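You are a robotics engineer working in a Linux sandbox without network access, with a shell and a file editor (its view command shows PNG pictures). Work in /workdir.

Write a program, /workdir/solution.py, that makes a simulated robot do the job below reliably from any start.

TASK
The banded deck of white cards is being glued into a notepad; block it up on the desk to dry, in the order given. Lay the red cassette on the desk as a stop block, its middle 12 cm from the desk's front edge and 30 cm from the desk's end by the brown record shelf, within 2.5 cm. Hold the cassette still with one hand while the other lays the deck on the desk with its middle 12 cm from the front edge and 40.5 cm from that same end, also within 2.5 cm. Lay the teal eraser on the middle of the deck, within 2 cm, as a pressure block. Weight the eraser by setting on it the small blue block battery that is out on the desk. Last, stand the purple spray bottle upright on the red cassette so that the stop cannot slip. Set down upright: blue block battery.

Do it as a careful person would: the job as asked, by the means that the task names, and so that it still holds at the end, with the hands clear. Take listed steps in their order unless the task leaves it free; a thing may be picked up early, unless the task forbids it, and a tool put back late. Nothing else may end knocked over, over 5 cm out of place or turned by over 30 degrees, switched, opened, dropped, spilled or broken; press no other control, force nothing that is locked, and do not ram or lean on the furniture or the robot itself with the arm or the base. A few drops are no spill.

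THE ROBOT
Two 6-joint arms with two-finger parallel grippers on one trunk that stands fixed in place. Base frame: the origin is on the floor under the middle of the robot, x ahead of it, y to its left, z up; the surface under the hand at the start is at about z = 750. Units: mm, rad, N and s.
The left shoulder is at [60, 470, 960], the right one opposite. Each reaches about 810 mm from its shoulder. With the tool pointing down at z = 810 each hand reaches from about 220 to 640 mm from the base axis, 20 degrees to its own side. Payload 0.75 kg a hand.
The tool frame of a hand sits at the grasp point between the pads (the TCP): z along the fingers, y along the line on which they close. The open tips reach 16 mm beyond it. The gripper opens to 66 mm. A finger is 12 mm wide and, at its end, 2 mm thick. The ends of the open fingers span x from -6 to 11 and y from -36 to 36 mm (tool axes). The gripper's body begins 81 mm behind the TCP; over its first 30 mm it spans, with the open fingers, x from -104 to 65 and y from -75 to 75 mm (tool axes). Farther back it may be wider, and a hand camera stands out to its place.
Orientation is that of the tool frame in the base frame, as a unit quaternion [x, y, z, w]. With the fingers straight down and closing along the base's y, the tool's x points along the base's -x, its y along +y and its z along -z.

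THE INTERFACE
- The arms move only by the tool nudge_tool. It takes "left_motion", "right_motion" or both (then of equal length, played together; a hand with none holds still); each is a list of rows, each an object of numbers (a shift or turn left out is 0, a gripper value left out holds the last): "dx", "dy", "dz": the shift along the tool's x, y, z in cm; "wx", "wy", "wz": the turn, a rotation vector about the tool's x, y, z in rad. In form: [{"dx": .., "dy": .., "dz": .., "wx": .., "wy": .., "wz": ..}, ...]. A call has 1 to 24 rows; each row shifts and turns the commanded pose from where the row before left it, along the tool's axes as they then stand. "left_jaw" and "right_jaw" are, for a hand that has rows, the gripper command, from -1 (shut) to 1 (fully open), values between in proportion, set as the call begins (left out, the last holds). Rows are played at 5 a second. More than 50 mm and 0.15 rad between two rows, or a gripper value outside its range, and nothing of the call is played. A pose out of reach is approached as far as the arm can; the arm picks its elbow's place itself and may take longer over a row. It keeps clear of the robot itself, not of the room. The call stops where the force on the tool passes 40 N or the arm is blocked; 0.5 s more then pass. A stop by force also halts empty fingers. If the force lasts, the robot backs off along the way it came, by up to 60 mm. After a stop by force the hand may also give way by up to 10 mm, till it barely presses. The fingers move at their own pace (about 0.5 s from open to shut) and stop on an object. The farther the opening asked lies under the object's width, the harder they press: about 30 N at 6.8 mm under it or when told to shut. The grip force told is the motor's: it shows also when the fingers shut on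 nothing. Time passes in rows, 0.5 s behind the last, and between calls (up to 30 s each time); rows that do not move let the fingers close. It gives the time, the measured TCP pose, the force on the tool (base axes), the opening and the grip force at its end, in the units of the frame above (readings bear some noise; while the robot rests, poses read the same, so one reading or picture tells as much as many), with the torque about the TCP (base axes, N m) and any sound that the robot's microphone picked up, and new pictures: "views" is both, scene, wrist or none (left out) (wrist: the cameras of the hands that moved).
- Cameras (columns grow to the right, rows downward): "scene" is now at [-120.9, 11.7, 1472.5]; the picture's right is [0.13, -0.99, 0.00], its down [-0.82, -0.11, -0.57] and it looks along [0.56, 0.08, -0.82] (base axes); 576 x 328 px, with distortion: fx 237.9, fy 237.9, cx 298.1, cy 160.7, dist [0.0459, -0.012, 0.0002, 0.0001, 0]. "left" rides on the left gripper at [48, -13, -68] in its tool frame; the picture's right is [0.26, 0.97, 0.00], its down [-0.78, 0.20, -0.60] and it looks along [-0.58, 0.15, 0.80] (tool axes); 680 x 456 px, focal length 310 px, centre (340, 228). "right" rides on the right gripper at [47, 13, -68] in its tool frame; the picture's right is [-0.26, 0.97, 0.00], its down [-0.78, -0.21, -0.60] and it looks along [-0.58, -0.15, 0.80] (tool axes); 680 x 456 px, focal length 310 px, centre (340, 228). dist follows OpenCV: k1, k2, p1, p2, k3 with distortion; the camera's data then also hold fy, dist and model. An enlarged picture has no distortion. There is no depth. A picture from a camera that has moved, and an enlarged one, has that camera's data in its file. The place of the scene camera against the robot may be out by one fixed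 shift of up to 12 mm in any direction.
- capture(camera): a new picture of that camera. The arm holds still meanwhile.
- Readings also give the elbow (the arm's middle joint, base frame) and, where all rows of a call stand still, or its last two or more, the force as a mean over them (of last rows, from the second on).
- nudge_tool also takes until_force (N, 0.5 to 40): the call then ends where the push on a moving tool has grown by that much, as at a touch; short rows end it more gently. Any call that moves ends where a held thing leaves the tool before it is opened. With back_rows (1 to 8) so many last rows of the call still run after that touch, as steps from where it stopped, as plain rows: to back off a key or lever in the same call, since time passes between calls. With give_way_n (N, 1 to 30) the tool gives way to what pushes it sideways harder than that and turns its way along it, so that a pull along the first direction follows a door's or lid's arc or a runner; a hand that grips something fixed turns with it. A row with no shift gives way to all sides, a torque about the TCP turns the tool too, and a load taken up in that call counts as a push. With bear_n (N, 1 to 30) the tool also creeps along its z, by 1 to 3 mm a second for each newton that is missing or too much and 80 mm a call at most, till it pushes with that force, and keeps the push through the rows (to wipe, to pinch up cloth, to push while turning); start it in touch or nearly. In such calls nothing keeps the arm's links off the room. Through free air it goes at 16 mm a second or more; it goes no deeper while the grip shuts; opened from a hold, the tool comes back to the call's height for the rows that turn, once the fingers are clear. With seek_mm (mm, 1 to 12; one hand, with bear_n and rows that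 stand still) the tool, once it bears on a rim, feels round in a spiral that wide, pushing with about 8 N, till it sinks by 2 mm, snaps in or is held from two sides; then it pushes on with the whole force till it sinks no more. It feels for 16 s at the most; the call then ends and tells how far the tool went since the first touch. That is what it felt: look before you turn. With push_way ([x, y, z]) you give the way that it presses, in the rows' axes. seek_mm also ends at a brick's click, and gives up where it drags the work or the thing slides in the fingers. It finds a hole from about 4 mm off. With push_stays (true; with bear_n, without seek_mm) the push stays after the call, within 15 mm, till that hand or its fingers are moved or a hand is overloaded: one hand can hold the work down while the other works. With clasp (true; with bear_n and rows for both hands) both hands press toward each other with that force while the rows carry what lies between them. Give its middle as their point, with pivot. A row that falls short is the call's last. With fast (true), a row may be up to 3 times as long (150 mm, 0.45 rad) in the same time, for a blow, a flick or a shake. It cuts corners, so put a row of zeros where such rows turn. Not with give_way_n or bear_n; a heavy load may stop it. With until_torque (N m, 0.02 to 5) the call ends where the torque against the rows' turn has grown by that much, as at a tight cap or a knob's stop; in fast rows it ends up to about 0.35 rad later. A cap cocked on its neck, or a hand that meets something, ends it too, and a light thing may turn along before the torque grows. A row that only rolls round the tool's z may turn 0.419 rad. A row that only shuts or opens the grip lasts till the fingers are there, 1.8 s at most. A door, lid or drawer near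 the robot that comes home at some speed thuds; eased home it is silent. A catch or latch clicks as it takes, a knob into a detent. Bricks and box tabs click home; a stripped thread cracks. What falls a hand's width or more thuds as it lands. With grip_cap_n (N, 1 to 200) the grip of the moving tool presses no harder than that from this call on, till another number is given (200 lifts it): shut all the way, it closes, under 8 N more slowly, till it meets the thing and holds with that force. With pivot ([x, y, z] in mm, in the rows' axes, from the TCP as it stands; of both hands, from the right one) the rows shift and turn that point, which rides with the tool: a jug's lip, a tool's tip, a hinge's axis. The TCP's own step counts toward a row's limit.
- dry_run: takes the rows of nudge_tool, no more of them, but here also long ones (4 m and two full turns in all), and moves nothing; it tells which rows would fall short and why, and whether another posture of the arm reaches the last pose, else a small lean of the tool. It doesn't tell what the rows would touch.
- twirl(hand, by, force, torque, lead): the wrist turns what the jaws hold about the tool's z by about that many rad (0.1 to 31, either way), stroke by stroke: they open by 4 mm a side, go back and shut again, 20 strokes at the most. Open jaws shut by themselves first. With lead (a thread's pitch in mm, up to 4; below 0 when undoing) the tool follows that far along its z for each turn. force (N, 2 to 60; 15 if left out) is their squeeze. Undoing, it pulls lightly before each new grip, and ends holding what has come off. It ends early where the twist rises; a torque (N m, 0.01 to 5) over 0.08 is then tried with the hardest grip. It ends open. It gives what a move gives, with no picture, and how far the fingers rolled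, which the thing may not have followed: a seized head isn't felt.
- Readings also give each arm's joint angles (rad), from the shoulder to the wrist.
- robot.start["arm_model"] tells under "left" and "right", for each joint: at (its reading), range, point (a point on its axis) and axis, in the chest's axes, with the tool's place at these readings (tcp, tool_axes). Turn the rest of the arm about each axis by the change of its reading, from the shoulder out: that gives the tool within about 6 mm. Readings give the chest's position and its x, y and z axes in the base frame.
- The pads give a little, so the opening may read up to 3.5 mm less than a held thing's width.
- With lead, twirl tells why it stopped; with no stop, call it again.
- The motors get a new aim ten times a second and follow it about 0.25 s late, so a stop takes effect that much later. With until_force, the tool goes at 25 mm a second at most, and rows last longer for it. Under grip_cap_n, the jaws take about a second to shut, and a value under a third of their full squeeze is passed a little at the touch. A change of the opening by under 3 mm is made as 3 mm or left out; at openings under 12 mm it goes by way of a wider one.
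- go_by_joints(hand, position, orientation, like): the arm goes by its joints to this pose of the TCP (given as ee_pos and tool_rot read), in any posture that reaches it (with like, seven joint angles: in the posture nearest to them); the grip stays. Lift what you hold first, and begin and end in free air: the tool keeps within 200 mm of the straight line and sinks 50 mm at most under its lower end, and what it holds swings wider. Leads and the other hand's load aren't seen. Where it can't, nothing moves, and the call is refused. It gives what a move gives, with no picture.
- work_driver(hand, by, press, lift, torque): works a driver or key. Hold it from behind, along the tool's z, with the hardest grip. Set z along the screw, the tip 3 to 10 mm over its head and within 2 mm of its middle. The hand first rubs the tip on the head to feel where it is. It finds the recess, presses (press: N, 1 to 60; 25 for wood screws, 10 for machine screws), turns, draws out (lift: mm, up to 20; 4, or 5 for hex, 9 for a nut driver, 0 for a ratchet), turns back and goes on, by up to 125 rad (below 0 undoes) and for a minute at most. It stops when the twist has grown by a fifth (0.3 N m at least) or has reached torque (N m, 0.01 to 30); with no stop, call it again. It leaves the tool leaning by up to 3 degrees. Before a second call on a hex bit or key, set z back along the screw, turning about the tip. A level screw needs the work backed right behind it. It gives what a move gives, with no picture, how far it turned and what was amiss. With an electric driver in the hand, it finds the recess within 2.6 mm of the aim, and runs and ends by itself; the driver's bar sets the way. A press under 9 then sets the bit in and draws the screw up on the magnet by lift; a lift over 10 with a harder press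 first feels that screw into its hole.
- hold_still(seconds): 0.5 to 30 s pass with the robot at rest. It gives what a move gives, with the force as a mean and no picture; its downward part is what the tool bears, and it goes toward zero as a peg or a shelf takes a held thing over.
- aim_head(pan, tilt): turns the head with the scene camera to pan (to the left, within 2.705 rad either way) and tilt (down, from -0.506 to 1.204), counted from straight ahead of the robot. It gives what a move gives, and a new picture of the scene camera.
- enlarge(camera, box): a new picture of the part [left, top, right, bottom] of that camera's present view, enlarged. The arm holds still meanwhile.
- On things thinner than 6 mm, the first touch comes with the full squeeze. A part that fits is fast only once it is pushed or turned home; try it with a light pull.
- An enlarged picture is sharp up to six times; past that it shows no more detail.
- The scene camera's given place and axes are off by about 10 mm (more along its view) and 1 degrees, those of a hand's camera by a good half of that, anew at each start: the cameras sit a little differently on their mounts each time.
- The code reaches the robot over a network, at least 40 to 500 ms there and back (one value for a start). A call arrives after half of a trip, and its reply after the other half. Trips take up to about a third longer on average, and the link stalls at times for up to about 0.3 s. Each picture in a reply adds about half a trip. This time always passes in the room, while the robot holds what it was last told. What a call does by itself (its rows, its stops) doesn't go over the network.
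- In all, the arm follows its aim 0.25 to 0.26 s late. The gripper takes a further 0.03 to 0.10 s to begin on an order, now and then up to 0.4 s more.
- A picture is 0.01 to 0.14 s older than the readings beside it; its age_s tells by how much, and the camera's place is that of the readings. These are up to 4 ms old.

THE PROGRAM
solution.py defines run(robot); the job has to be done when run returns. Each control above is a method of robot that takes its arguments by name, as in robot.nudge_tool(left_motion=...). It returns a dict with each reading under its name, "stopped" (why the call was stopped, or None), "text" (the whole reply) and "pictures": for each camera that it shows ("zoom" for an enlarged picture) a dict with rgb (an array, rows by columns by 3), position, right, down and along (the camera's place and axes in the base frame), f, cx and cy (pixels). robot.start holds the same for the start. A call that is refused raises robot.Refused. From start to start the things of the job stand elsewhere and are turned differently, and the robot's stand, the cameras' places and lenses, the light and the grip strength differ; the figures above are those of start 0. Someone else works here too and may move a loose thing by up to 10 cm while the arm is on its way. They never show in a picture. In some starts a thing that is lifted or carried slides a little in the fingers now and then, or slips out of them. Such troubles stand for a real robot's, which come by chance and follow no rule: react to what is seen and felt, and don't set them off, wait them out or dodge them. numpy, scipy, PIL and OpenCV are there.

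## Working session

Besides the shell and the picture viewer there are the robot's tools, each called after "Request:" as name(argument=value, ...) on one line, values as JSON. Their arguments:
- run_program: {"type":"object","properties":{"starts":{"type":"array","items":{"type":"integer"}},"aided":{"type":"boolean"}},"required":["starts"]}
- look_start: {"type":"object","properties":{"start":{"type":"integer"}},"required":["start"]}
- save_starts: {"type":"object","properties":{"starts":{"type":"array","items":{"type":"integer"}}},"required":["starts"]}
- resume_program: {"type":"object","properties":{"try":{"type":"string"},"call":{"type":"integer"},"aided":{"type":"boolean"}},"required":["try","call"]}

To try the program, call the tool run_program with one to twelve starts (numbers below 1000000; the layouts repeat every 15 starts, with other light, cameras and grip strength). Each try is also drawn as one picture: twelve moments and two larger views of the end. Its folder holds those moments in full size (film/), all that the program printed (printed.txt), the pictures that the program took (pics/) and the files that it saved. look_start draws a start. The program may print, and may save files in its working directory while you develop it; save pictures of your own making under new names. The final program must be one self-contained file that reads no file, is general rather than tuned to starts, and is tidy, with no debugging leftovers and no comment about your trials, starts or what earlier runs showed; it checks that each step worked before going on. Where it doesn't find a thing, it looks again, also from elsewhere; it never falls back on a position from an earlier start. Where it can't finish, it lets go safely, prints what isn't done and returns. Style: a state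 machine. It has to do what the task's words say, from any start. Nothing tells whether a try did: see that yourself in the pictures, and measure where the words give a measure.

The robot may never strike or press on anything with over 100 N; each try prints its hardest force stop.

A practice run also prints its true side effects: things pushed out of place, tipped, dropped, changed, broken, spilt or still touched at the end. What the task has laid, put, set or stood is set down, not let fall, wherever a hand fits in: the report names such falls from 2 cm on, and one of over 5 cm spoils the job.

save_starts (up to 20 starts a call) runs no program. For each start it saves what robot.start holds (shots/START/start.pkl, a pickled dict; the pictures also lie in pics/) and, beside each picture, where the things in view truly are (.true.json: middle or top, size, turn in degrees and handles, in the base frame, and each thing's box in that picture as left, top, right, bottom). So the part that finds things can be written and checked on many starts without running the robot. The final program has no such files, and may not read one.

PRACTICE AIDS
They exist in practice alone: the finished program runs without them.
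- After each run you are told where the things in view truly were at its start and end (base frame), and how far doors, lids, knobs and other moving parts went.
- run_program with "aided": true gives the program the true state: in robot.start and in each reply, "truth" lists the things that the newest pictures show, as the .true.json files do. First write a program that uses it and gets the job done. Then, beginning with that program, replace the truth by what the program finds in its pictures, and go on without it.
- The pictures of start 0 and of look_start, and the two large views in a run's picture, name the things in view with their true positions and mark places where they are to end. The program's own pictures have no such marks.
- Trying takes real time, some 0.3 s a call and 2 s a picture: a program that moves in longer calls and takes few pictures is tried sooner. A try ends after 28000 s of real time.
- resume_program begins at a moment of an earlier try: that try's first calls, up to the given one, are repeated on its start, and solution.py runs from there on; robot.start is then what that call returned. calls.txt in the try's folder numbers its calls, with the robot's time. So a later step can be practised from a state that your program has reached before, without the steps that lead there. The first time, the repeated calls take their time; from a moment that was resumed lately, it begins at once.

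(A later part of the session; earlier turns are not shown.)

```bash
cd /workdir && cat dev/build.sh && dev/build.sh && wc -l src/*.py solution.py && ls runs | tail -20
```

```text
#!/bin/bash
# build.sh [dev [extra python lines] [extra file]]
cd /workdir
python3 - "$1" "$2" "$3" <<'P'
import glob,sys
s='\n\n\n'.join(open(f).read().strip('\n') for f in sorted(glob.glob('src/*.py')))+'\n'
if sys.argv[1]=='dev': s+=open('dev/rec.py').read()
if sys.argv[2]: s+=sys.argv[2]+'\n'+open('dev/'+sys.argv[3]).read()
compile(s,'solution.py','exec'); open('solution.py','w').write(s); print(len(s.split('\n')),'lines')
P
1727 lines
    23 src/00_head.py
   213 src/10_geometry.py
   225 src/20_view.py
   275 src/30_things.py
   203 src/40_arm.py
   205 src/50_desk.py
   319 src/60_handler.py
   257 src/70_job.py
  1726 solution.py
  3446 total
009_start12
009_start15
009_start17
009_start18
009_start5
009_start7
010_start12
010_start18
010_start21
010_start23
010_start24
010_start25
010_start26
010_start29
011_start30
011_start31
011_start34
011_start36
011_start37
011_start43
```

```bash
cd /workdir && cat src/00_head.py src/10_geometry.py src/20_view.py
```

```text
"""Blocks up a glued deck of cards on the desk: stop block, deck, pressure block and weights.

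Units are mm, rad and N. Poses are 4 x 4 matrices in the robot's base frame.
"""
import copy
import itertools
import math
from dataclasses import dataclass, replace
from enum import Enum, auto
from functools import cached_property

import cv2
import numpy as np
from scipy.ndimage import maximum_filter
from scipy.optimize import least_squares
from scipy.spatial import ConvexHull
from scipy.spatial.transform import Rotation


class Setback(Exception):
    """A step did not work out; the job looks at the desk again and retries."""


# ---------------------------------------------------------------- geometry

X, Y, Z = 0, 1, 2


def turn(axis, angle):
    """Pose (or stack of poses) that turns about a coordinate axis."""
    angle = np.asarray(angle, float)
    pose = np.tile(np.eye(4), angle.shape + (1, 1))
    a, b = (axis + 1) % 3, (axis + 2) % 3
    pose[..., a, a] = pose[..., b, b] = np.cos(angle)
    pose[..., b, a] = np.sin(angle)
    pose[..., a, b] = -np.sin(angle)
    return pose


def shift(x=0.0, y=0.0, z=0.0):
    """Pose (or stack of poses) that only shifts."""
    offset = np.stack(np.broadcast_arrays(x, y, z), -1)
    pose = np.tile(np.eye(4), offset.shape[:-1] + (1, 1))
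    pose[..., :3, 3] = offset
    return pose


def twist(step):
    """Pose from a shift and a rotation vector, six numbers in all."""
    pose = shift(*step[:3])
    pose[:3, :3] = Rotation.from_rotvec(step[3:]).as_matrix()
    return pose


def between(start, end):
    """The six numbers that lead from one pose to another, along the first one's axes."""
    step = np.linalg.solve(start, end)
    return np.r_[step[:3, 3], Rotation.from_matrix(step[:3, :3]).as_rotvec()]


def sweep(start, end, spin=0.0, count=20):
    """Poses along the straight line between two poses; spin is a part of the turn, taken about the vertical."""
    share = np.linspace(0, 1, count)
    rest = between(start, turn(Z, -spin) @ end)[3:]
    poses = turn(Z, spin * share) @ start
    poses[:, :3, :3] = poses[:, :3, :3] @ Rotation.from_rotvec(share[:, None] * rest).as_matrix()
    poses[:, :3, 3] = np.linspace(start[:3, 3], end[:3, 3], count)
    return poses


def apply(pose, points):
    """Points carried by a pose (or by each of a stack of poses)."""
    return np.asarray(points, float) @ np.swapaxes(pose[..., :3, :3], -1, -2) + pose[..., None, :3, 3]


def yaw_of(pose):
    return math.atan2(pose[1, 0], pose[0, 0])


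def upright(pose):
    """The level pose with the same origin and heading."""
    return shift(*pose[:3, 3]) @ turn(Z, yaw_of(pose))


def is_lying(pose):
    return pose[Z, Z] < 0.7


def pointing(yaw, lean, roll=0.0):
    """Orientation of a tool that points down, leaning about its closing line and then across it."""
    return turn(Z, yaw) @ turn(X, roll) @ turn(Y, math.pi - np.asarray(lean))


def unit(vectors):
    return vectors / np.maximum(np.linalg.norm(vectors, axis=-1, keepdims=True), 1e-9)


def block(xs, ys, zs):
    """Corner points of a block."""
    return np.array(list(itertools.product(xs, ys, zs)), float)


@dataclass
class Solid:
    """A block with rounded edges, to keep clear of."""
    pose: np.ndarray
    half: np.ndarray
    radius: float = 0.0

    @classmethod
    def spanning(cls, xs, ys, zs, frame=np.eye(4)):
        bounds = np.array([xs, ys, zs], float)
        return cls(frame @ shift(*bounds.mean(1)), np.ptp(bounds, axis=1) / 2)

    def corners(self):
        return apply(self.pose, block(*zip(-self.half - 0.8 * self.radius, self.half + 0.8 * self.radius)))

    def top(self):
        return self.corners()[:, Z].max()

    def distance(self, points):
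        outside = np.abs((points - self.pose[:3, 3]) @ self.pose[:3, :3]) - self.half
        beyond = np.maximum(outside, 0)
        return np.sqrt(np.einsum("...i,...i", beyond, beyond)) + np.minimum(outside.max(-1), 0) - self.radius


def clearance(centres, radii, solids, enough=80.0):
    """Least distance from a set of balls (or from each of a stack of sets) to the solids."""
    least = np.full(centres.shape[:-2], enough)
    low, high = centres.reshape(-1, 3).min(0), centres.reshape(-1, 3).max(0)
    for solid in solids:
        corners, reach = solid.corners(), enough + np.max(radii)
        if (corners.max(0) + reach > low).all() and (corners.min(0) - reach < high).all():
            least = np.minimum(least, (solid.distance(centres) - radii).min(-1))
    return least


def crowding(room, margin):
    """A cost that grows as the room falls below the margin."""
    return np.maximum(1 - room / margin, 0) ** 2


# ---------------------------------------------------------------- arm kinematics

DESK_HEIGHT = 750.0
HANDS = ("left", "right")
UPPER_ARM = (60.0, 0.0, 300.0)
FOREARM = 300.0
WRIST_TO_TOOL = 199.7
OPENING = 66.0
TIP = np.array([3.3, 0.0, 15.5])  # middle of the line on which the fingertips meet, tool frame


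class Linkage:
    """One arm's links, and how its true joint angles and camera differ from the readings."""

    # joint offsets, sag of shoulder and elbow, camera shift, camera turn
    ERROR_SPREAD = np.r_[np.radians([2, 1.5, 2, 5, 3, 3, 0.6, 0.6]), 8, 8, 12, np.radians([0.7] * 3)]

    def __init__(self, hand, start):
        self.side = 1 if hand == "left" else -1
        self.shoulder = np.add(start["arm_model"][hand]["point"][1], start["chest position"])
        tool = self.frames(joints_in(start, hand))[2]
        self.drawn_mount = np.linalg.solve(tool, camera_pose_in(start["pictures"][hand]))
        self.error = np.zeros(len(self.ERROR_SPREAD))

    def frames(self, q):
        """Poses of elbow, wrist and tool at these joint angles."""
        q = np.moveaxis(np.asarray(q, float), -1, 0)
        elbow = shift(*self.shoulder) @ turn(Z, -self.side * q[0]) @ turn(Y, q[1]) @ shift(*UPPER_ARM)
        wrist = elbow @ turn(Y, q[2]) @ shift(z=FOREARM)
        tool = wrist @ turn(Z, -self.side * q[3]) @ turn(Y, q[4]) @ turn(Z, -self.side * q[5])
        return elbow, wrist, tool @ shift(z=WRIST_TO_TOOL)

    def solve(self, tool):
        """Joint angles for a tool pose, elbow up; NaN where it is out of reach."""
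        wrist = tool[..., :3, 3] - WRIST_TO_TOOL * tool[..., :3, Z] - self.shoulder
        x, y, z = np.moveaxis(wrist, -1, 0)
        upper, crank = np.linalg.norm(UPPER_ARM), math.atan2(UPPER_ARM[0], UPPER_ARM[2])
        with np.errstate(invalid="ignore"):
            bend = np.arccos((x * x + y * y + z * z - upper ** 2 - FOREARM ** 2) / (2 * upper * FOREARM))
            azimuth = np.arctan2(y, x)
            lift = np.arctan2(np.hypot(x, y), z) - crank
            lift -= np.arctan2(FOREARM * np.sin(bend), upper + FOREARM * np.cos(bend))
            rest = turn(Y, -lift - bend - crank) @ turn(Z, -azimuth) @ tool
            return np.stack([-self.side * azimuth, lift, bend + crank,
                             -self.side * np.arctan2(rest[..., 1, 2], rest[..., 0, 2]),
                             np.arccos(np.clip(rest[..., 2, 2], -1, 1)),
                             -self.side * np.arctan2(rest[..., 2, 1], -rest[..., 2, 0])], -1)

    def deviation(self, q):
        """True joint angles less the motors' ones."""
        forearm = np.sin(q[..., 1] + q[..., 2])
        deviation = np.zeros_like(q) + self.error[:6]
        deviation[..., 1] += self.error[6] * (np.sin(q[..., 1] + 0.2) + forearm) * 0.6
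        deviation[..., 2] += self.error[7] * forearm
        return deviation

    def true_tool(self, q):
        return self.frames(q + self.deviation(q))[2]

    def motor_angles(self, tool):
        q = self.solve(tool)
        return q - self.deviation(q - self.deviation(q))

    def mount(self):
        """The camera's pose in the tool frame."""
        return self.drawn_mount @ twist(self.error[8:])

    def camera(self, q):
        return self.true_tool(q) @ self.mount()


class Head:
    """How the scene camera's true pose differs from the one that comes with its pictures."""

    ERROR_SPREAD = np.r_[10, 10, 14, np.radians([1.2] * 3)]

    def __init__(self):
        self.error = np.zeros(len(self.ERROR_SPREAD))

    def camera(self, given):
        return given @ twist(self.error)


def joints_in(reply, hand):
    return np.delete(np.array(reply[hand + "_joint angles"], float), 2)


def camera_pose_in(picture):
    pose = shift(*picture["position"])
    axes = np.column_stack([picture[axis] for axis in ("right", "down", "along")])
    pose[:3, :3] = Rotation.from_matrix(axes).as_matrix()
    return pose


# ---------------------------------------------------------------- pictures

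# Colour cues: weights on the white-balanced channels, and the least step that counts as an edge.
CUES = {
    "light": ((1 / 3, 1 / 3, 1 / 3), 0.025),
    "desk": ((1 / 3, 1 / 3, 1 / 3), 0.15),
    "label": ((0.0, 1.0, 0.0), 0.25),
    "tan": ((0.5, 0.5, -1.0), 0.03),
    "red": ((1.0, -1.0, 0.0), 0.06),
    "teal": ((-1.0, 0.7, 0.3), 0.06),
    "blue": ((-0.7, -0.3, 1.0), 0.05),
    "metal": ((0.7, 0.3, -1.0), 0.08),
    "purple": ((0.2, -1.0, 0.8), 0.05),
    "orange": ((1.0, 0.0, -1.0), 0.1),
}

# Colours under white light: direction in RGB, how far it may stray, and the least brightness.
COLOURS = {
    "white": ((0.575, 0.577, 0.580), 0.035, 0.4),
    "tan": ((0.615, 0.590, 0.523), 0.024, 0.4),
    "red": ((0.817, 0.433, 0.382), 0.10, 0.08),
    "teal": ((0.309, 0.646, 0.698), 0.10, 0.1),
    "blue": ((0.398, 0.525, 0.752), 0.09, 0.1),
    "purple": ((0.518, 0.414, 0.749), 0.085, 0.08),
    "orange": ((0.793, 0.552, 0.257), 0.09, 0.15),
}

# Outline of a finger in the tool frame: x, y outward from its pad, z.
FINGER_END = np.array([[8.2, 0, 14.7], [-1.5, 0, 14.7], [8.2, 2.4, 14.7], [-1.5, 2.4, 14.7]])
FINGER_SLOPE = np.array([[0.206, 0.096, -1], [-0.351, 0.096, -1], [0.206, 0.426, -1], [-0.351, 0.426, -1]])
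FINGER_ROOT = np.array([[24, 7, -58], [-27, 7, -58], [24, 30, -58], [-27, 30, -58]])
PAD_INSET = 0.3


def finger_points(points, side, gap):
    """Points of the finger on one side (1 or -1) of the tool, at this opening."""
    return (points + [0, gap / 2 - PAD_INSET, 0]) * [1, side, 1]


class View:
    """A picture with the camera that took it."""

    def __init__(self, picture, mounting, reading, gap=None):
        self.rgb = picture["rgb"]
        self.focal = picture["f"]
        self.centre = np.array([picture["cx"], picture["cy"]]) - 0.5
        self.mounting, self.reading, self.gap = mounting, reading, gap
        self.update()
        pixels = self.rgb[::4, ::4].reshape(-1, 3).astype(float)
        level = pixels.sum(1)
        white = np.median(pixels[(level >= np.percentile(level, 75)) & (level <= np.percentile(level, 95))], 0)
        self.balanced = (self.rgb / white).astype(np.float32)
        self.smooth = cv2.blur(self.balanced, (3, 3))

    def update(self):
        """Takes up the present calibration."""
        self.pose = self.mounting.camera(self.reading)
        self.position = self.pose[:3, 3]
        self.hidden = np.zeros(self.rgb.shape[:2], np.uint8)
        if self.gap is not None:
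            tool, knuckle = self.mounting.true_tool(self.reading), FINGER_END + 45 * FINGER_SLOPE
            self.hidden = self.without(apply(tool, finger_points(piece, side, self.gap)) for side in (1, -1)
                                       for piece in (np.r_[FINGER_END, knuckle], np.r_[knuckle, FINGER_ROOT])).hidden

    def without(self, bodies):
        """The same view with these convex bodies masked out."""
        view = copy.copy(self)
        view.hidden = self.hidden.copy()
        for body in bodies:
            if self.depth(body).max() > 10:
                outline = cv2.convexHull(self.project(body).round().astype(np.int32))
                cv2.fillConvexPoly(view.hidden, outline, 1)
                cv2.polylines(view.hidden, [outline], True, 1, 7)
        return view

    def depth(self, points):
        return (points - self.position) @ self.pose[:3, Z]

    def project(self, points):
        local = (points - self.position) @ self.pose[:3, :3]
        return local[..., :2] / np.maximum(local[..., 2:], 5.0) * self.focal + self.centre

    def bearings(self, pixels):
        """Unit rays through pixels, in the camera's axes."""
        return unit(np.c_[(np.atleast_2d(pixels) - self.centre) / self.focal, np.ones(len(np.atleast_2d(pixels)))])

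    def on_plane(self, pixels, height):
        """Where the rays through pixels meet a level plane."""
        rays = self.bearings(pixels) @ self.pose[:3, :3].T
        return self.position + rays * ((height - self.position[Z]) / np.minimum(rays[:, Z:], -0.02))

    def shows(self, pixels):
        """Which pixels lie in the picture and are not masked out."""
        rows, columns = self.hidden.shape
        u, v = np.moveaxis(np.round(pixels).astype(int), -1, 0)
        inside = (u > 1) & (v > 1) & (u < columns - 2) & (v < rows - 2)
        return inside & (self.hidden[np.clip(v, 0, rows - 1), np.clip(u, 0, columns - 1)] == 0)


def colour_share(views, colour, places):
    """For a 2-D array of places, the share of the views that show this colour there."""
    direction, tolerance, least = COLOURS[colour]
    votes, voters = 0.1, 0.25
    for view in views:
        pixels = view.project(places)
        rgb, seen = sample(view.smooth, pixels), view.shows(pixels)
        likeness = np.clip(2 - np.linalg.norm(unit(rgb) - direction, axis=-1) / tolerance, 0, 1)
        votes, voters = votes + likeness * (rgb.mean(-1) > least) * seen, voters + seen
    return (votes / voters).astype(np.float32)


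def sample(image, pixels):
    """Interpolated values of an image at a 2-D array of pixel positions."""
    return cv2.remap(image, pixels.astype(np.float32), None, cv2.INTER_LINEAR, borderMode=cv2.BORDER_REPLICATE)


# ---------------------------------------------------------------- calibration


def fingertip_edges(views):
    """Measures the open fingers' outline in a hand's pictures.

    Returns the edges of the finger model (tool frame) and a pixel seen on each.
    """
    view, linkage = views[0], views[0].mounting
    shade = np.minimum(np.sort([v.balanced.mean(2) for v in views], 0)[-2:].mean(0), 0.8)
    edges, signs = [], []
    for side in (-1, 1):
        end, back = (finger_points(FINGER_END + length * FINGER_SLOPE, side, OPENING) for length in (0, 22))
        for a, b in ((back[2], end[2]), (end[0], end[1]), (end[1], back[1])):
            edges += [(a + t * (b - a), a + (t + 0.01) * (b - a)) for t in np.linspace(0.2, 0.8, 7)]
            signs += [-side] * 7
    edges = np.array(edges)
    offsets = block(np.arange(-16, 17), np.arange(-16, 17), np.arange(-28, 29, 2))
    local = apply(np.linalg.inv(linkage.drawn_mount), edges) - offsets[:, None, None]
    pixels = local[..., :2] / local[..., 2:] * view.focal + view.centre
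    normals = unit(pixels[:, :, 1] - pixels[:, :, 0]) @ [[0, -1], [1, 0]] * np.array(signs)[:, None]
    soft = cv2.GaussianBlur(shade, (0, 0), 2.0)
    best = (sample(soft, pixels[:, :, 0] + 3 * normals) - sample(soft, pixels[:, :, 0] - 3 * normals)).sum(1).argmax()
    expected, normals = pixels[best], normals[best]
    steps = np.arange(-6, 6.01, 0.25)
    slope = np.diff(sample(shade, expected[:, :1] + steps[:, None] * normals[:, None]), axis=1).clip(0) ** 4
    found = slope @ (steps[1:] + steps[:-1]) / 2 / (slope.sum(1) + 1e-12)
    return edges, expected[:, 0] + found[:, None] * normals


def matched_rays(views):
    """Finds the same spots in pairs of pictures. Returns the pictures' indices and the two bearings."""
    sift = cv2.SIFT_create(contrastThreshold=0.012, enable_precise_upscale=True)
    features = []
    for view in views:
        free = cv2.erode(1 - view.hidden, np.ones((11, 11)))
        spots, looks = sift.detectAndCompute(cv2.cvtColor(view.rgb, cv2.COLOR_RGB2GRAY), free)
        looks = np.ones((0, 128)) if looks is None else np.sqrt(looks / looks.sum(1, keepdims=True))
        features.append((view.bearings(np.reshape([spot.pt for spot in spots], (-1, 2))), looks))
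    indices, bearings = [], []
    for a, b in itertools.combinations(range(len(views)), 2):
        likeness = features[a][1] @ features[b][1].T
        if min(likeness.shape) < 8 or np.linalg.norm(views[a].position - views[b].position) < 25:
            continue
        best = likeness.argmax(1)
        second, first = np.sqrt(np.maximum(1 - np.partition(likeness, -2, 1)[:, -2:], 0)).T
        good = np.nonzero((likeness.argmax(0)[best] == np.arange(len(best))) & (first < 0.78 * second))[0]
        indices += [(a, b)] * len(good)
        bearings += zip(features[a][0][good], features[b][0][best[good]])
    return np.reshape(indices, (-1, 2)), np.reshape(bearings, (-1, 2, 3))


def calibrate(views):
    """Finds the errors of arms and cameras: rays to the same spot must meet, and the fingers lie where seen.

    Returns the number of matches that agree, for each mounting.
    """
    mountings = list(dict.fromkeys(view.mounting for view in views))
    spread = np.concatenate([m.ERROR_SPREAD for m in mountings])
    splits = np.cumsum([len(m.ERROR_SPREAD) for m in mountings])[:-1]
    hands = [[v for v in views if v.mounting is m] for m in mountings if isinstance(m, Linkage)]
    fingers = [(own[0], *fingertip_edges(own)) for own in hands]

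    def adopt(x):
        for mounting, error in zip(mountings, np.split(x * spread, splits)):
            mounting.error = error

    def finger_misfit():
        misfit = []
        for view, edges, pixels in fingers:
            local = apply(np.linalg.inv(view.mounting.mount()), edges)
            misfit.append((unit(np.cross(local[:, 0], local[:, 1])) * view.bearings(pixels)).sum(1) * view.focal)
        return np.concatenate(misfit)

    def meet(indices, bearings):
        """By how many pixels the rays miss each other, and where they meet."""
        poses = np.array([view.mounting.camera(view.reading) for view in views])[indices]
        a, b = np.einsum("nkij,nkj->kni", poses[..., :3, :3], bearings)
        base = poses[:, 1, :3, 3] - poses[:, 0, :3, 3]
        across, normal_a, normal_b = np.cross(a, b), np.cross(base, a), np.cross(base, b)
        miss = (base * across).sum(1) / np.sqrt((normal_a ** 2 + normal_b ** 2).sum(1) + 1e-9)
        distance = (normal_b * across).sum(1) / ((across ** 2).sum(1) + 1e-9)
        return miss * views[-1].focal, poses[:, 0, :3, 3] + a * distance[:, None]

    def soften(misfit, scale):
        return np.sign(misfit) * np.sqrt(np.log1p((misfit / scale) ** 2))

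    def solve(misfit, x):
        def residuals(x):
            adopt(x)
            return np.r_[misfit(), soften(finger_misfit(), 2.0) * 3, x]
        x = least_squares(residuals, x, max_nfev=15).x
        adopt(x)
        for view in views:
            view.update()
        return x

    x = solve(finger_misfit, np.zeros(len(spread)))
    indices, bearings = matched_rays(views)
    pairs = indices @ [len(views), 1]
    for scale in (12.0, 4.0, 1.5, 0.7):
        miss, spots = meet(indices, bearings)
        keep = (np.abs(miss) < 3 * scale) & (np.abs(spots[:, Z] - DESK_HEIGHT - 40) < 70 + 12 * scale)
        weight = np.minimum(1.0, 15 / np.bincount(pairs[keep], minlength=len(views) ** 2)[pairs[keep]]) ** 0.5
        x = solve(lambda: weight * soften(meet(indices[keep], bearings[keep])[0], scale), x)
    agreeing = indices[np.abs(meet(indices, bearings)[0]) < 1.0].ravel()
    return {m: sum(views[i].mounting is m for i in agreeing) for m in mountings}
```

```bash
cd /workdir && cat src/30_things.py
```

```text
# ---------------------------------------------------------------- the things of the job


def plate(xs, ys, z):
    return block(xs, ys, (z - 0.1, z))


def rings(*sections, count=24):
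    """Points on level ellipses, each given by its two half axes and its height."""
    angles = np.arange(count) * 2 * math.pi / count
    return np.array([(a * math.cos(t), b * math.sin(t), z) for a, b, z in sections for t in angles])


def prism(profile, half_width):
    return np.array([(x, y, z) for x, z in profile for y in (-half_width, half_width)], float)


class Outline:
    """Spots along the edges of convex parts, each with the colour cue that its part shows.

    cover: lowest and highest corner of a block that hides what lies behind it.
    """

    def __init__(self, spacing, parts, cover=None):
        self.cover, spots = cover, []
        for cue, corners in parts:
            hull = ConvexHull(corners)
            normals = hull.equations[:, :3]
            for (face, k), other in np.ndenumerate(hull.neighbors):
                a, b = corners[np.delete(hull.simplices[face], k)]
                length = np.linalg.norm(b - a)
                if other > face and length > 1 and normals[face] @ normals[other] < 0.9999:
                    count = math.ceil(length / spacing)
                    spots += [(a + (b - a) * (i + 0.5) / count, (b - a) / length, normals[face], normals[other],
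                               length / count, *CUES[cue]) for i in range(count)]
        self.points, self.tangents, *self.faces, self.lengths, self.cues, self.steps = map(np.array, zip(*spots))

    def contour(self, poses, view):
        """The spots on a part's contour, for a stack of poses.

        Returns for each the index of its pose and of its spot, its place and the way outward.
        """
        eye = apply(np.linalg.inv(poses), [view.position])[:, 0]
        first, second = (eye @ face.T > (self.points * face).sum(1) for face in self.faces)
        pose, spot = np.nonzero(first != second)
        sight = eye[pose] - self.points[spot]
        if self.cover is not None:
            crossings = np.sort((np.array(self.cover)[:, None] - self.points[spot]) / (sight + 1e-9), 0)
            free = np.maximum(crossings[0].max(1), 0) > crossings[1].min(1)
            pose, spot, sight = pose[free], spot[free], sight[free]
        outward = unit(np.cross(self.tangents[spot], sight))
        outward *= np.sign((outward * (self.faces[0] + self.faces[1])[spot]).sum(1, keepdims=True))
        places = np.einsum("nij,nj->ni", poses[pose, :3, :3], self.points[spot]) + poses[pose, :3, 3]
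        return pose, spot, places, np.einsum("nij,nj->ni", poses[pose, :3, :3], outward)

    def profiles(self, view, spot, places, outward, offsets):
        """Each spot's cue at offsets across the contour, in least steps, and whether the view shows it."""
        pixels = view.project(places[:, None] + offsets[..., None] * outward[:, None])
        colours = np.concatenate([sample(view.balanced, pixels[i:i + 30000]) for i in range(0, len(pixels), 30000)])
        steps = self.steps[spot] * np.clip(colours.max((1, 2)), 0.3, 1)  # in a shadow, all steps are smaller
        return np.einsum("nkc,nc->nk", colours, self.cues[spot]) / steps[:, None], view.shows(pixels)

    def support(self, poses, views, width):
        """For each pose: the share of its contour that the views bear out, and the share that they show."""
        borne, shown, whole = np.full((3, len(poses)), 1e-6) * [[0], [1], [2]]
        for view in views:
            pose, spot, places, outward = self.contour(poses, view)
            offsets = np.maximum(width, 1.8 * view.depth(places) / view.focal)[:, None] * [-1, 1]
            values, seen = self.profiles(view, spot, places, outward, offsets)
            lengths = self.lengths[spot] * seen.all(1)
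            borne += np.bincount(pose, lengths * np.clip(values[:, 0] - values[:, 1], -0.5, 1), len(poses))
            shown += np.bincount(pose, lengths, len(poses))
            whole += np.bincount(pose, self.lengths[spot], len(poses)) / len(views)
        return borne / (shown + 0.1 * whole), shown / whole

    def edges(self, pose, view, reach):
        """Looks across the contour for the true edges. Returns places, ways outward, offsets and their scatter."""
        _, spot, places, outward = self.contour(pose[None], view)
        pixel = np.maximum(view.depth(places), 20) / view.focal
        stride = np.maximum(reach / 14, 0.4 * pixel)
        values, seen = self.profiles(view, spot, places, outward, stride[:, None] * np.arange(-20, 21))
        drop = cv2.filter2D(values, -1, EDGE_KERNEL, borderType=cv2.BORDER_REPLICATE)
        clear = cv2.erode(seen.astype(np.uint8), np.ones((1, 7)))
        nearness = np.exp(-0.5 * (np.arange(-20, 21) / 12) ** 2)
        peaks = (drop >= np.roll(drop, 1, 1)) & (drop >= np.roll(drop, -1, 1))
        merit = np.sqrt(np.clip(drop, 0, 6)) * nearness * clear * peaks
        best, rows = 4 + merit[:, 4:-4].argmax(1), np.arange(len(spot))
        before, peak, after = (drop[rows, best + k] for k in (-1, 0, 1))
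        offsets = stride * (best - 20 + 0.5 * (before - after) / np.minimum(before - 2 * peak + after, -1e-6))
        good = (merit[rows, best] > 0) & (peak > 0.4)
        scatter = np.hypot(0.25, 0.6 * pixel) * np.sqrt(20 / self.lengths[spot] / np.clip(peak, 0.4, 1))
        return places[good], outward[good], offsets[good], scatter[good]

    def fit(self, pose, views, freedom, anchor=None, reaches=(12, 8, 5, 3, 2, 2)):
        """Moves a pose onto the edges seen. freedom: how far it may shift and turn along the anchor's axes."""
        anchor = shift(*pose[:3, 3]) if anchor is None else anchor
        within, step = np.linalg.solve(anchor, pose), np.zeros(6)
        for reach in reaches:
            found = [self.edges(pose, view, reach) for view in views]
            places, outward, offsets, scatter = (np.concatenate(column) for column in zip(*found))
            centre = (anchor @ twist(step))[:3, 3]
            slopes = np.c_[outward @ anchor[:3, :3], np.cross(places - centre, outward) @ anchor[:3, :3]]
            change = np.zeros(6)
            for _ in range(4):
                doubt = 1 + ((offsets - slopes @ change) / np.maximum(reach / 3, scatter / 2)) ** 2
                weighted = slopes.T / (scatter * doubt) ** 2
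                change = np.linalg.solve(weighted @ slopes + np.diag(freedom ** -2),
                                         weighted @ offsets - step / freedom ** 2)
            step += change
            pose = anchor @ twist(step) @ within
        return pose


EDGE_KERNEL = np.array([[0.05, 0.14, 0.26, 0.33, 0.22, 0, -0.22, -0.33, -0.26, -0.14, -0.05]])
RESTING = np.array([60, 60, 1.0, 0.002, 0.002, 1.0])
GRIPPED = np.array([0.7, 0.7, 10, 0.002, 0.002, 0.01])


def straight_in(depth):
    """Stops on the way to a grasp, seen from it, beginning where the fingertips are clear of the thing."""
    return shift(z=[-depth, 16 - depth, 0])


def tilting_in(side, width):
    """Stops on the way round a flat thing almost as wide as the opening: the finger on one side goes down
    beside it and nudges it along while the other swings down."""
    pivot, slack = TIP + [0, side * OPENING / 2, 0], (OPENING - width) / 2
    outward, angle, back = np.array([(0, 0, 30), (8 - slack, 0.23, 12), (8 - slack, 0.23, 0), (-6, 0.23, 0),
                                     (1.5 * slack - 12, 0, 0)]).T
    return shift(y=side * outward) @ shift(*pivot) @ turn(X, side * angle) @ shift(*-pivot) @ shift(z=-back)


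def tools_at(places, bite, yaws=(0, 180), leans=range(-50, 51, 10)):
    """Poses of a tool whose fingertips reach a bite beyond a place; angles in degrees."""
    return np.array([shift(*place) @ pointing(*np.radians([yaw, lean])) @ shift(*-TIP) @ shift(z=bite)
                     for place in places for yaw in yaws for lean in leans])


@dataclass(eq=False)
class Grip:
    """A way to take a thing."""
    tools: np.ndarray  # the poses that the tool may have in the thing's frame
    width: float  # what the fingers close on
    opening: float
    way_in: np.ndarray
    cost: float = 0.0


def wide_grips(tools, width, cost=0.0):
    return [Grip(tools, width, OPENING, tilting_in(side, width), cost) for side in (1, -1)]


@dataclass(eq=False)
class Thing:
    """A thing's looks and build, in its own frame: the origin under its middle, x along its length."""
    name: str
    size: tuple
    outline: Outline
    patches: list  # colours, and the places that have them
    grips: list
    blocks: tuple = ()  # its bulk, if that is not just its size
    stances: tuple = ()  # other ways in which it may come to lie
    weight: float = 0.0  # where it is enough to pull the arm down

    YAWS = turn(Z, np.arange(36) * math.pi / 18)
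    CELL = 3.0

    def solids(self, pose):
        length, width, height = self.size
        whole = [((-length / 2, length / 2), (-width / 2, width / 2), (0, height))]
        return [Solid.spanning(*bounds, pose) for bounds in self.blocks or whole]

    @cached_property
    def bulk(self):
        """Points all through the thing, 20 mm apart at most."""
        return np.concatenate([
            apply(solid.pose, block(*(np.linspace(-h, h, math.ceil(h / 10) + 1) for h in solid.half)))
            for solid in self.solids(np.eye(4))])

    def foot(self, pose):
        """The height of its lowest point."""
        return apply(pose, self.bulk)[..., Z].min(-1)

    def colour_fit(self, views, x, y, level, stance):
        """How well the patches match the views, for every yaw at every cell of a grid."""
        layers, merit = {}, 1.0
        for colour, places in self.patches:
            share = 0
            for place in apply(stance, places):
                key = colour, round(place[Z])
                if key not in layers:
                    layers[key] = colour_share(views, colour, np.dstack([x, y, np.full(x.shape, level + key[1])]))
                cells = np.round(apply(self.YAWS, [place])[:, 0] / self.CELL).astype(int)
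                share = share + np.array([np.roll(layers[key], (-b, -a), (0, 1)) for a, b, _ in cells]) / len(places)
            merit = merit * (0.1 + 0.9 * share)
        return merit

    def find(self, views, area, level, stance=np.eye(4)):
        """The pose at this level, within the area, that fits the views best, and how well it does (up to 1)."""
        x, y = np.meshgrid(*(np.arange(low - 60, high + 60, self.CELL) for low, high in area))
        merit = self.colour_fit(views, x, y, level, stance)
        merit[:, :20] = merit[:, -20:] = merit[..., :20] = merit[..., -20:] = 0
        merit = maximum_filter(merit, 3, mode="wrap") * 0.5 + merit * 0.5
        peaks = np.argwhere(merit == maximum_filter(merit, (3, 7, 7), mode="wrap"))
        peaks = peaks[np.argsort(-merit[tuple(peaks.T)])[:24]]
        around = shift(*block((-4, 0, 4), (-4, 0, 4), (0,)).T)[:, None] @ turn(Z, [-0.09, 0, 0.09])
        trials = []
        for yaw, row, column in peaks:
            poses = shift(x[row, column], y[row, column], level) @ self.YAWS[yaw] @ around.reshape(-1, 4, 4) @ stance
            centre = apply(poses[0], [(0, 0, self.size[Z] / 2)])[0]
            best = sorted(views, key=lambda view: (not view.shows(view.project(centre)),
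                                                   abs(view.depth(centre) / view.focal - 0.6)))[:6]
            support = self.outline.support(poses, best[:3], 3.0)[0] * merit[yaw, row, column] ** 0.5
            trials.append((support.max(), poses[support.argmax()], best))
        trials.sort(key=lambda trial: -trial[0])
        fits = np.array([self.outline.fit(pose, best, RESTING) for _, pose, best in trials[:6]])
        flat = fits @ np.linalg.inv(stance)
        cell = np.c_[np.arctan2(flat[:, 1, 0], flat[:, 0, 0]) * 18 / math.pi,
                     (flat[:, [Y, X], 3] - (y[0, 0], x[0, 0])) / self.CELL].round().astype(int) % merit.shape
        quality = self.outline.support(fits, views, 1.5)[0] * merit[tuple(cell.T)] ** 0.25
        return fits[quality.argmax()], quality.max()


CASSETTE = Thing(
    "cassette", (100, 64, 9.5),
    Outline(6, [("red", block((-49.4, 49.4), (-31.4, 31.4), (0.3, 9))),
                ("label", plate((-44.4, 44.4), (-7.1, 27.6), 9))]),
    [("red", block((-44, -22, 0, 22, 44), (-19, -28), (9,))),
     ("red", np.r_[block((-47, 47), (-5, 10, 25), (9,)), block((-25, 0, 25), (29.5,), (9,))]),
     ("white", np.r_[block((-40, 40), (-3, 22), (9,)), block((-20, 20), (24,), (9,))])],
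    wide_grips(tools_at([(0, 0, 5.5)], 3), 64))
DECK = Thing(
    "deck", (100, 58, 11),
    Outline(6, [("light", plate((-49.8, 49.8), (-29, 29), 11)), ("tan", block((24.3, 35.8), (-29, 29), (2, 11)))]),
    [("tan", block((27, 33), (-25, -12, 0, 12, 25), (11,))),
     ("white", block((19, 41), (-24, -10, 10, 24), (11,))),
     ("white", block((-45, -15), (-23, 23), (11,)))],
    wide_grips(tools_at([(0, 0, 5.8)], 3), 58))
ERASER = Thing(
    "eraser", (62, 22, 12),
    Outline(4, [("teal", block((-29.7, 7.7), (-10.8, 10.8), (1.5, 11.7))),
                ("light", plate((7.7, 29.8), (-10.4, 10.4), 11.4))]),
    [("teal", block((-27, -16, -6, 5), (-8, 8), (11,))), ("white", block((12, 26), (-7, 7), (11,)))],
    [Grip(tools_at([(0, 0, 6.2)], 3), 22, 54, straight_in(31)),
     Grip(tools_at([(x, 0, 6.2) for x in (-14, 0, 14)], 3), 22, 38, straight_in(31), cost=2.0),
     *wide_grips(tools_at([(0, 0, 6.2)], 3, yaws=(90, 270)), 61, cost=4.0)])
BATTERY = Thing(
    "battery", (26, 18, 48),
    Outline(4, [("blue", np.r_[block((-12.8, 12.8), (-6.5, 6.5), (0.5, 45)),
                               block((-10.8, 10.8), (-8.4, 8.4), (0.5, 45))]),
                ("metal", rings((2.9, 2.9, 45), (2.9, 2.9, 48), count=8) + [-6.4, 0, 0]),
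                ("metal", rings((4.2, 4.2, 45), (4.2, 4.2, 48), count=8) + [6.4, 0, 0])]),
    [("blue", block((-10, 10), (-5, 5), (4, 22, 42)))],
    [Grip(tools_at([(0, 0, 28)], 5, (0, 180), range(-90, 91, 10)), 17.5, 50, straight_in(48)),
     Grip(tools_at([(0, 0, 28)], 5, (90, 270), range(-90, 91, 10)), 26, 58, straight_in(48), cost=0.5)],
    stances=(shift(0, 24, 8.5) @ turn(X, math.pi / 2), shift(-24, 0, 13) @ turn(Y, math.pi / 2)))
BOTTLE = Thing(
    "bottle", (80, 52, 222),
    Outline(7, [("purple", rings((39, 25, 0), (40, 26, 75), (37, 24.5, 88), (13.5, 13.5, 135))),
                ("orange", rings((16.5, 16.5, 159), (16.5, 16.5, 178))),
                ("orange", block((-58.5, -45.5), (-7.8, 7.8), (204, 219))),
                ("orange", prism([(-44, 153), (-39, 153), (-46.5, 172), (-40, 172)], 7.5)),
                ("orange", prism([(-46.5, 172), (-40, 172), (-41, 196), (-34, 196)], 7.5)),
                ("light", plate((-44.5, 26), (-11, 11), 222))],
            cover=((-44, -12, 194), (36, 12, 220))),
    [("purple", rings((34, 21, 5), (34, 21, 75), (16, 12, 115), count=6)),
     ("orange", np.r_[block((-55, -49), (-4, 4), (212,)), block((-42,), (-4, 4), (168,)),
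                      block((-12, 12), (0,), (168,))])],
    [Grip(tools_at([(0, 0, 204)], 12), 24, 56, straight_in(52)),
     Grip(np.r_[tools_at([(0, 0, 145)], 10, range(90, 271, 30), (75, 90)),
                tools_at([(0, 0, 145)], 10, range(-90, 91, 30), (-75, -90))], 27, 47, straight_in(50), cost=2.0)],
    blocks=(((-40, 40), (-26, 26), (0, 110)), ((-26, 26), (-19, 19), (110, 180)), ((-59, 42), (-13, 13), (150, 223))),
    stances=tuple(shift(0, side * 100, 26) @ turn(X, side * math.pi / 2) for side in (1, -1)),
    weight=4.0)
THINGS = (CASSETTE, DECK, ERASER, BATTERY, BOTTLE)
```

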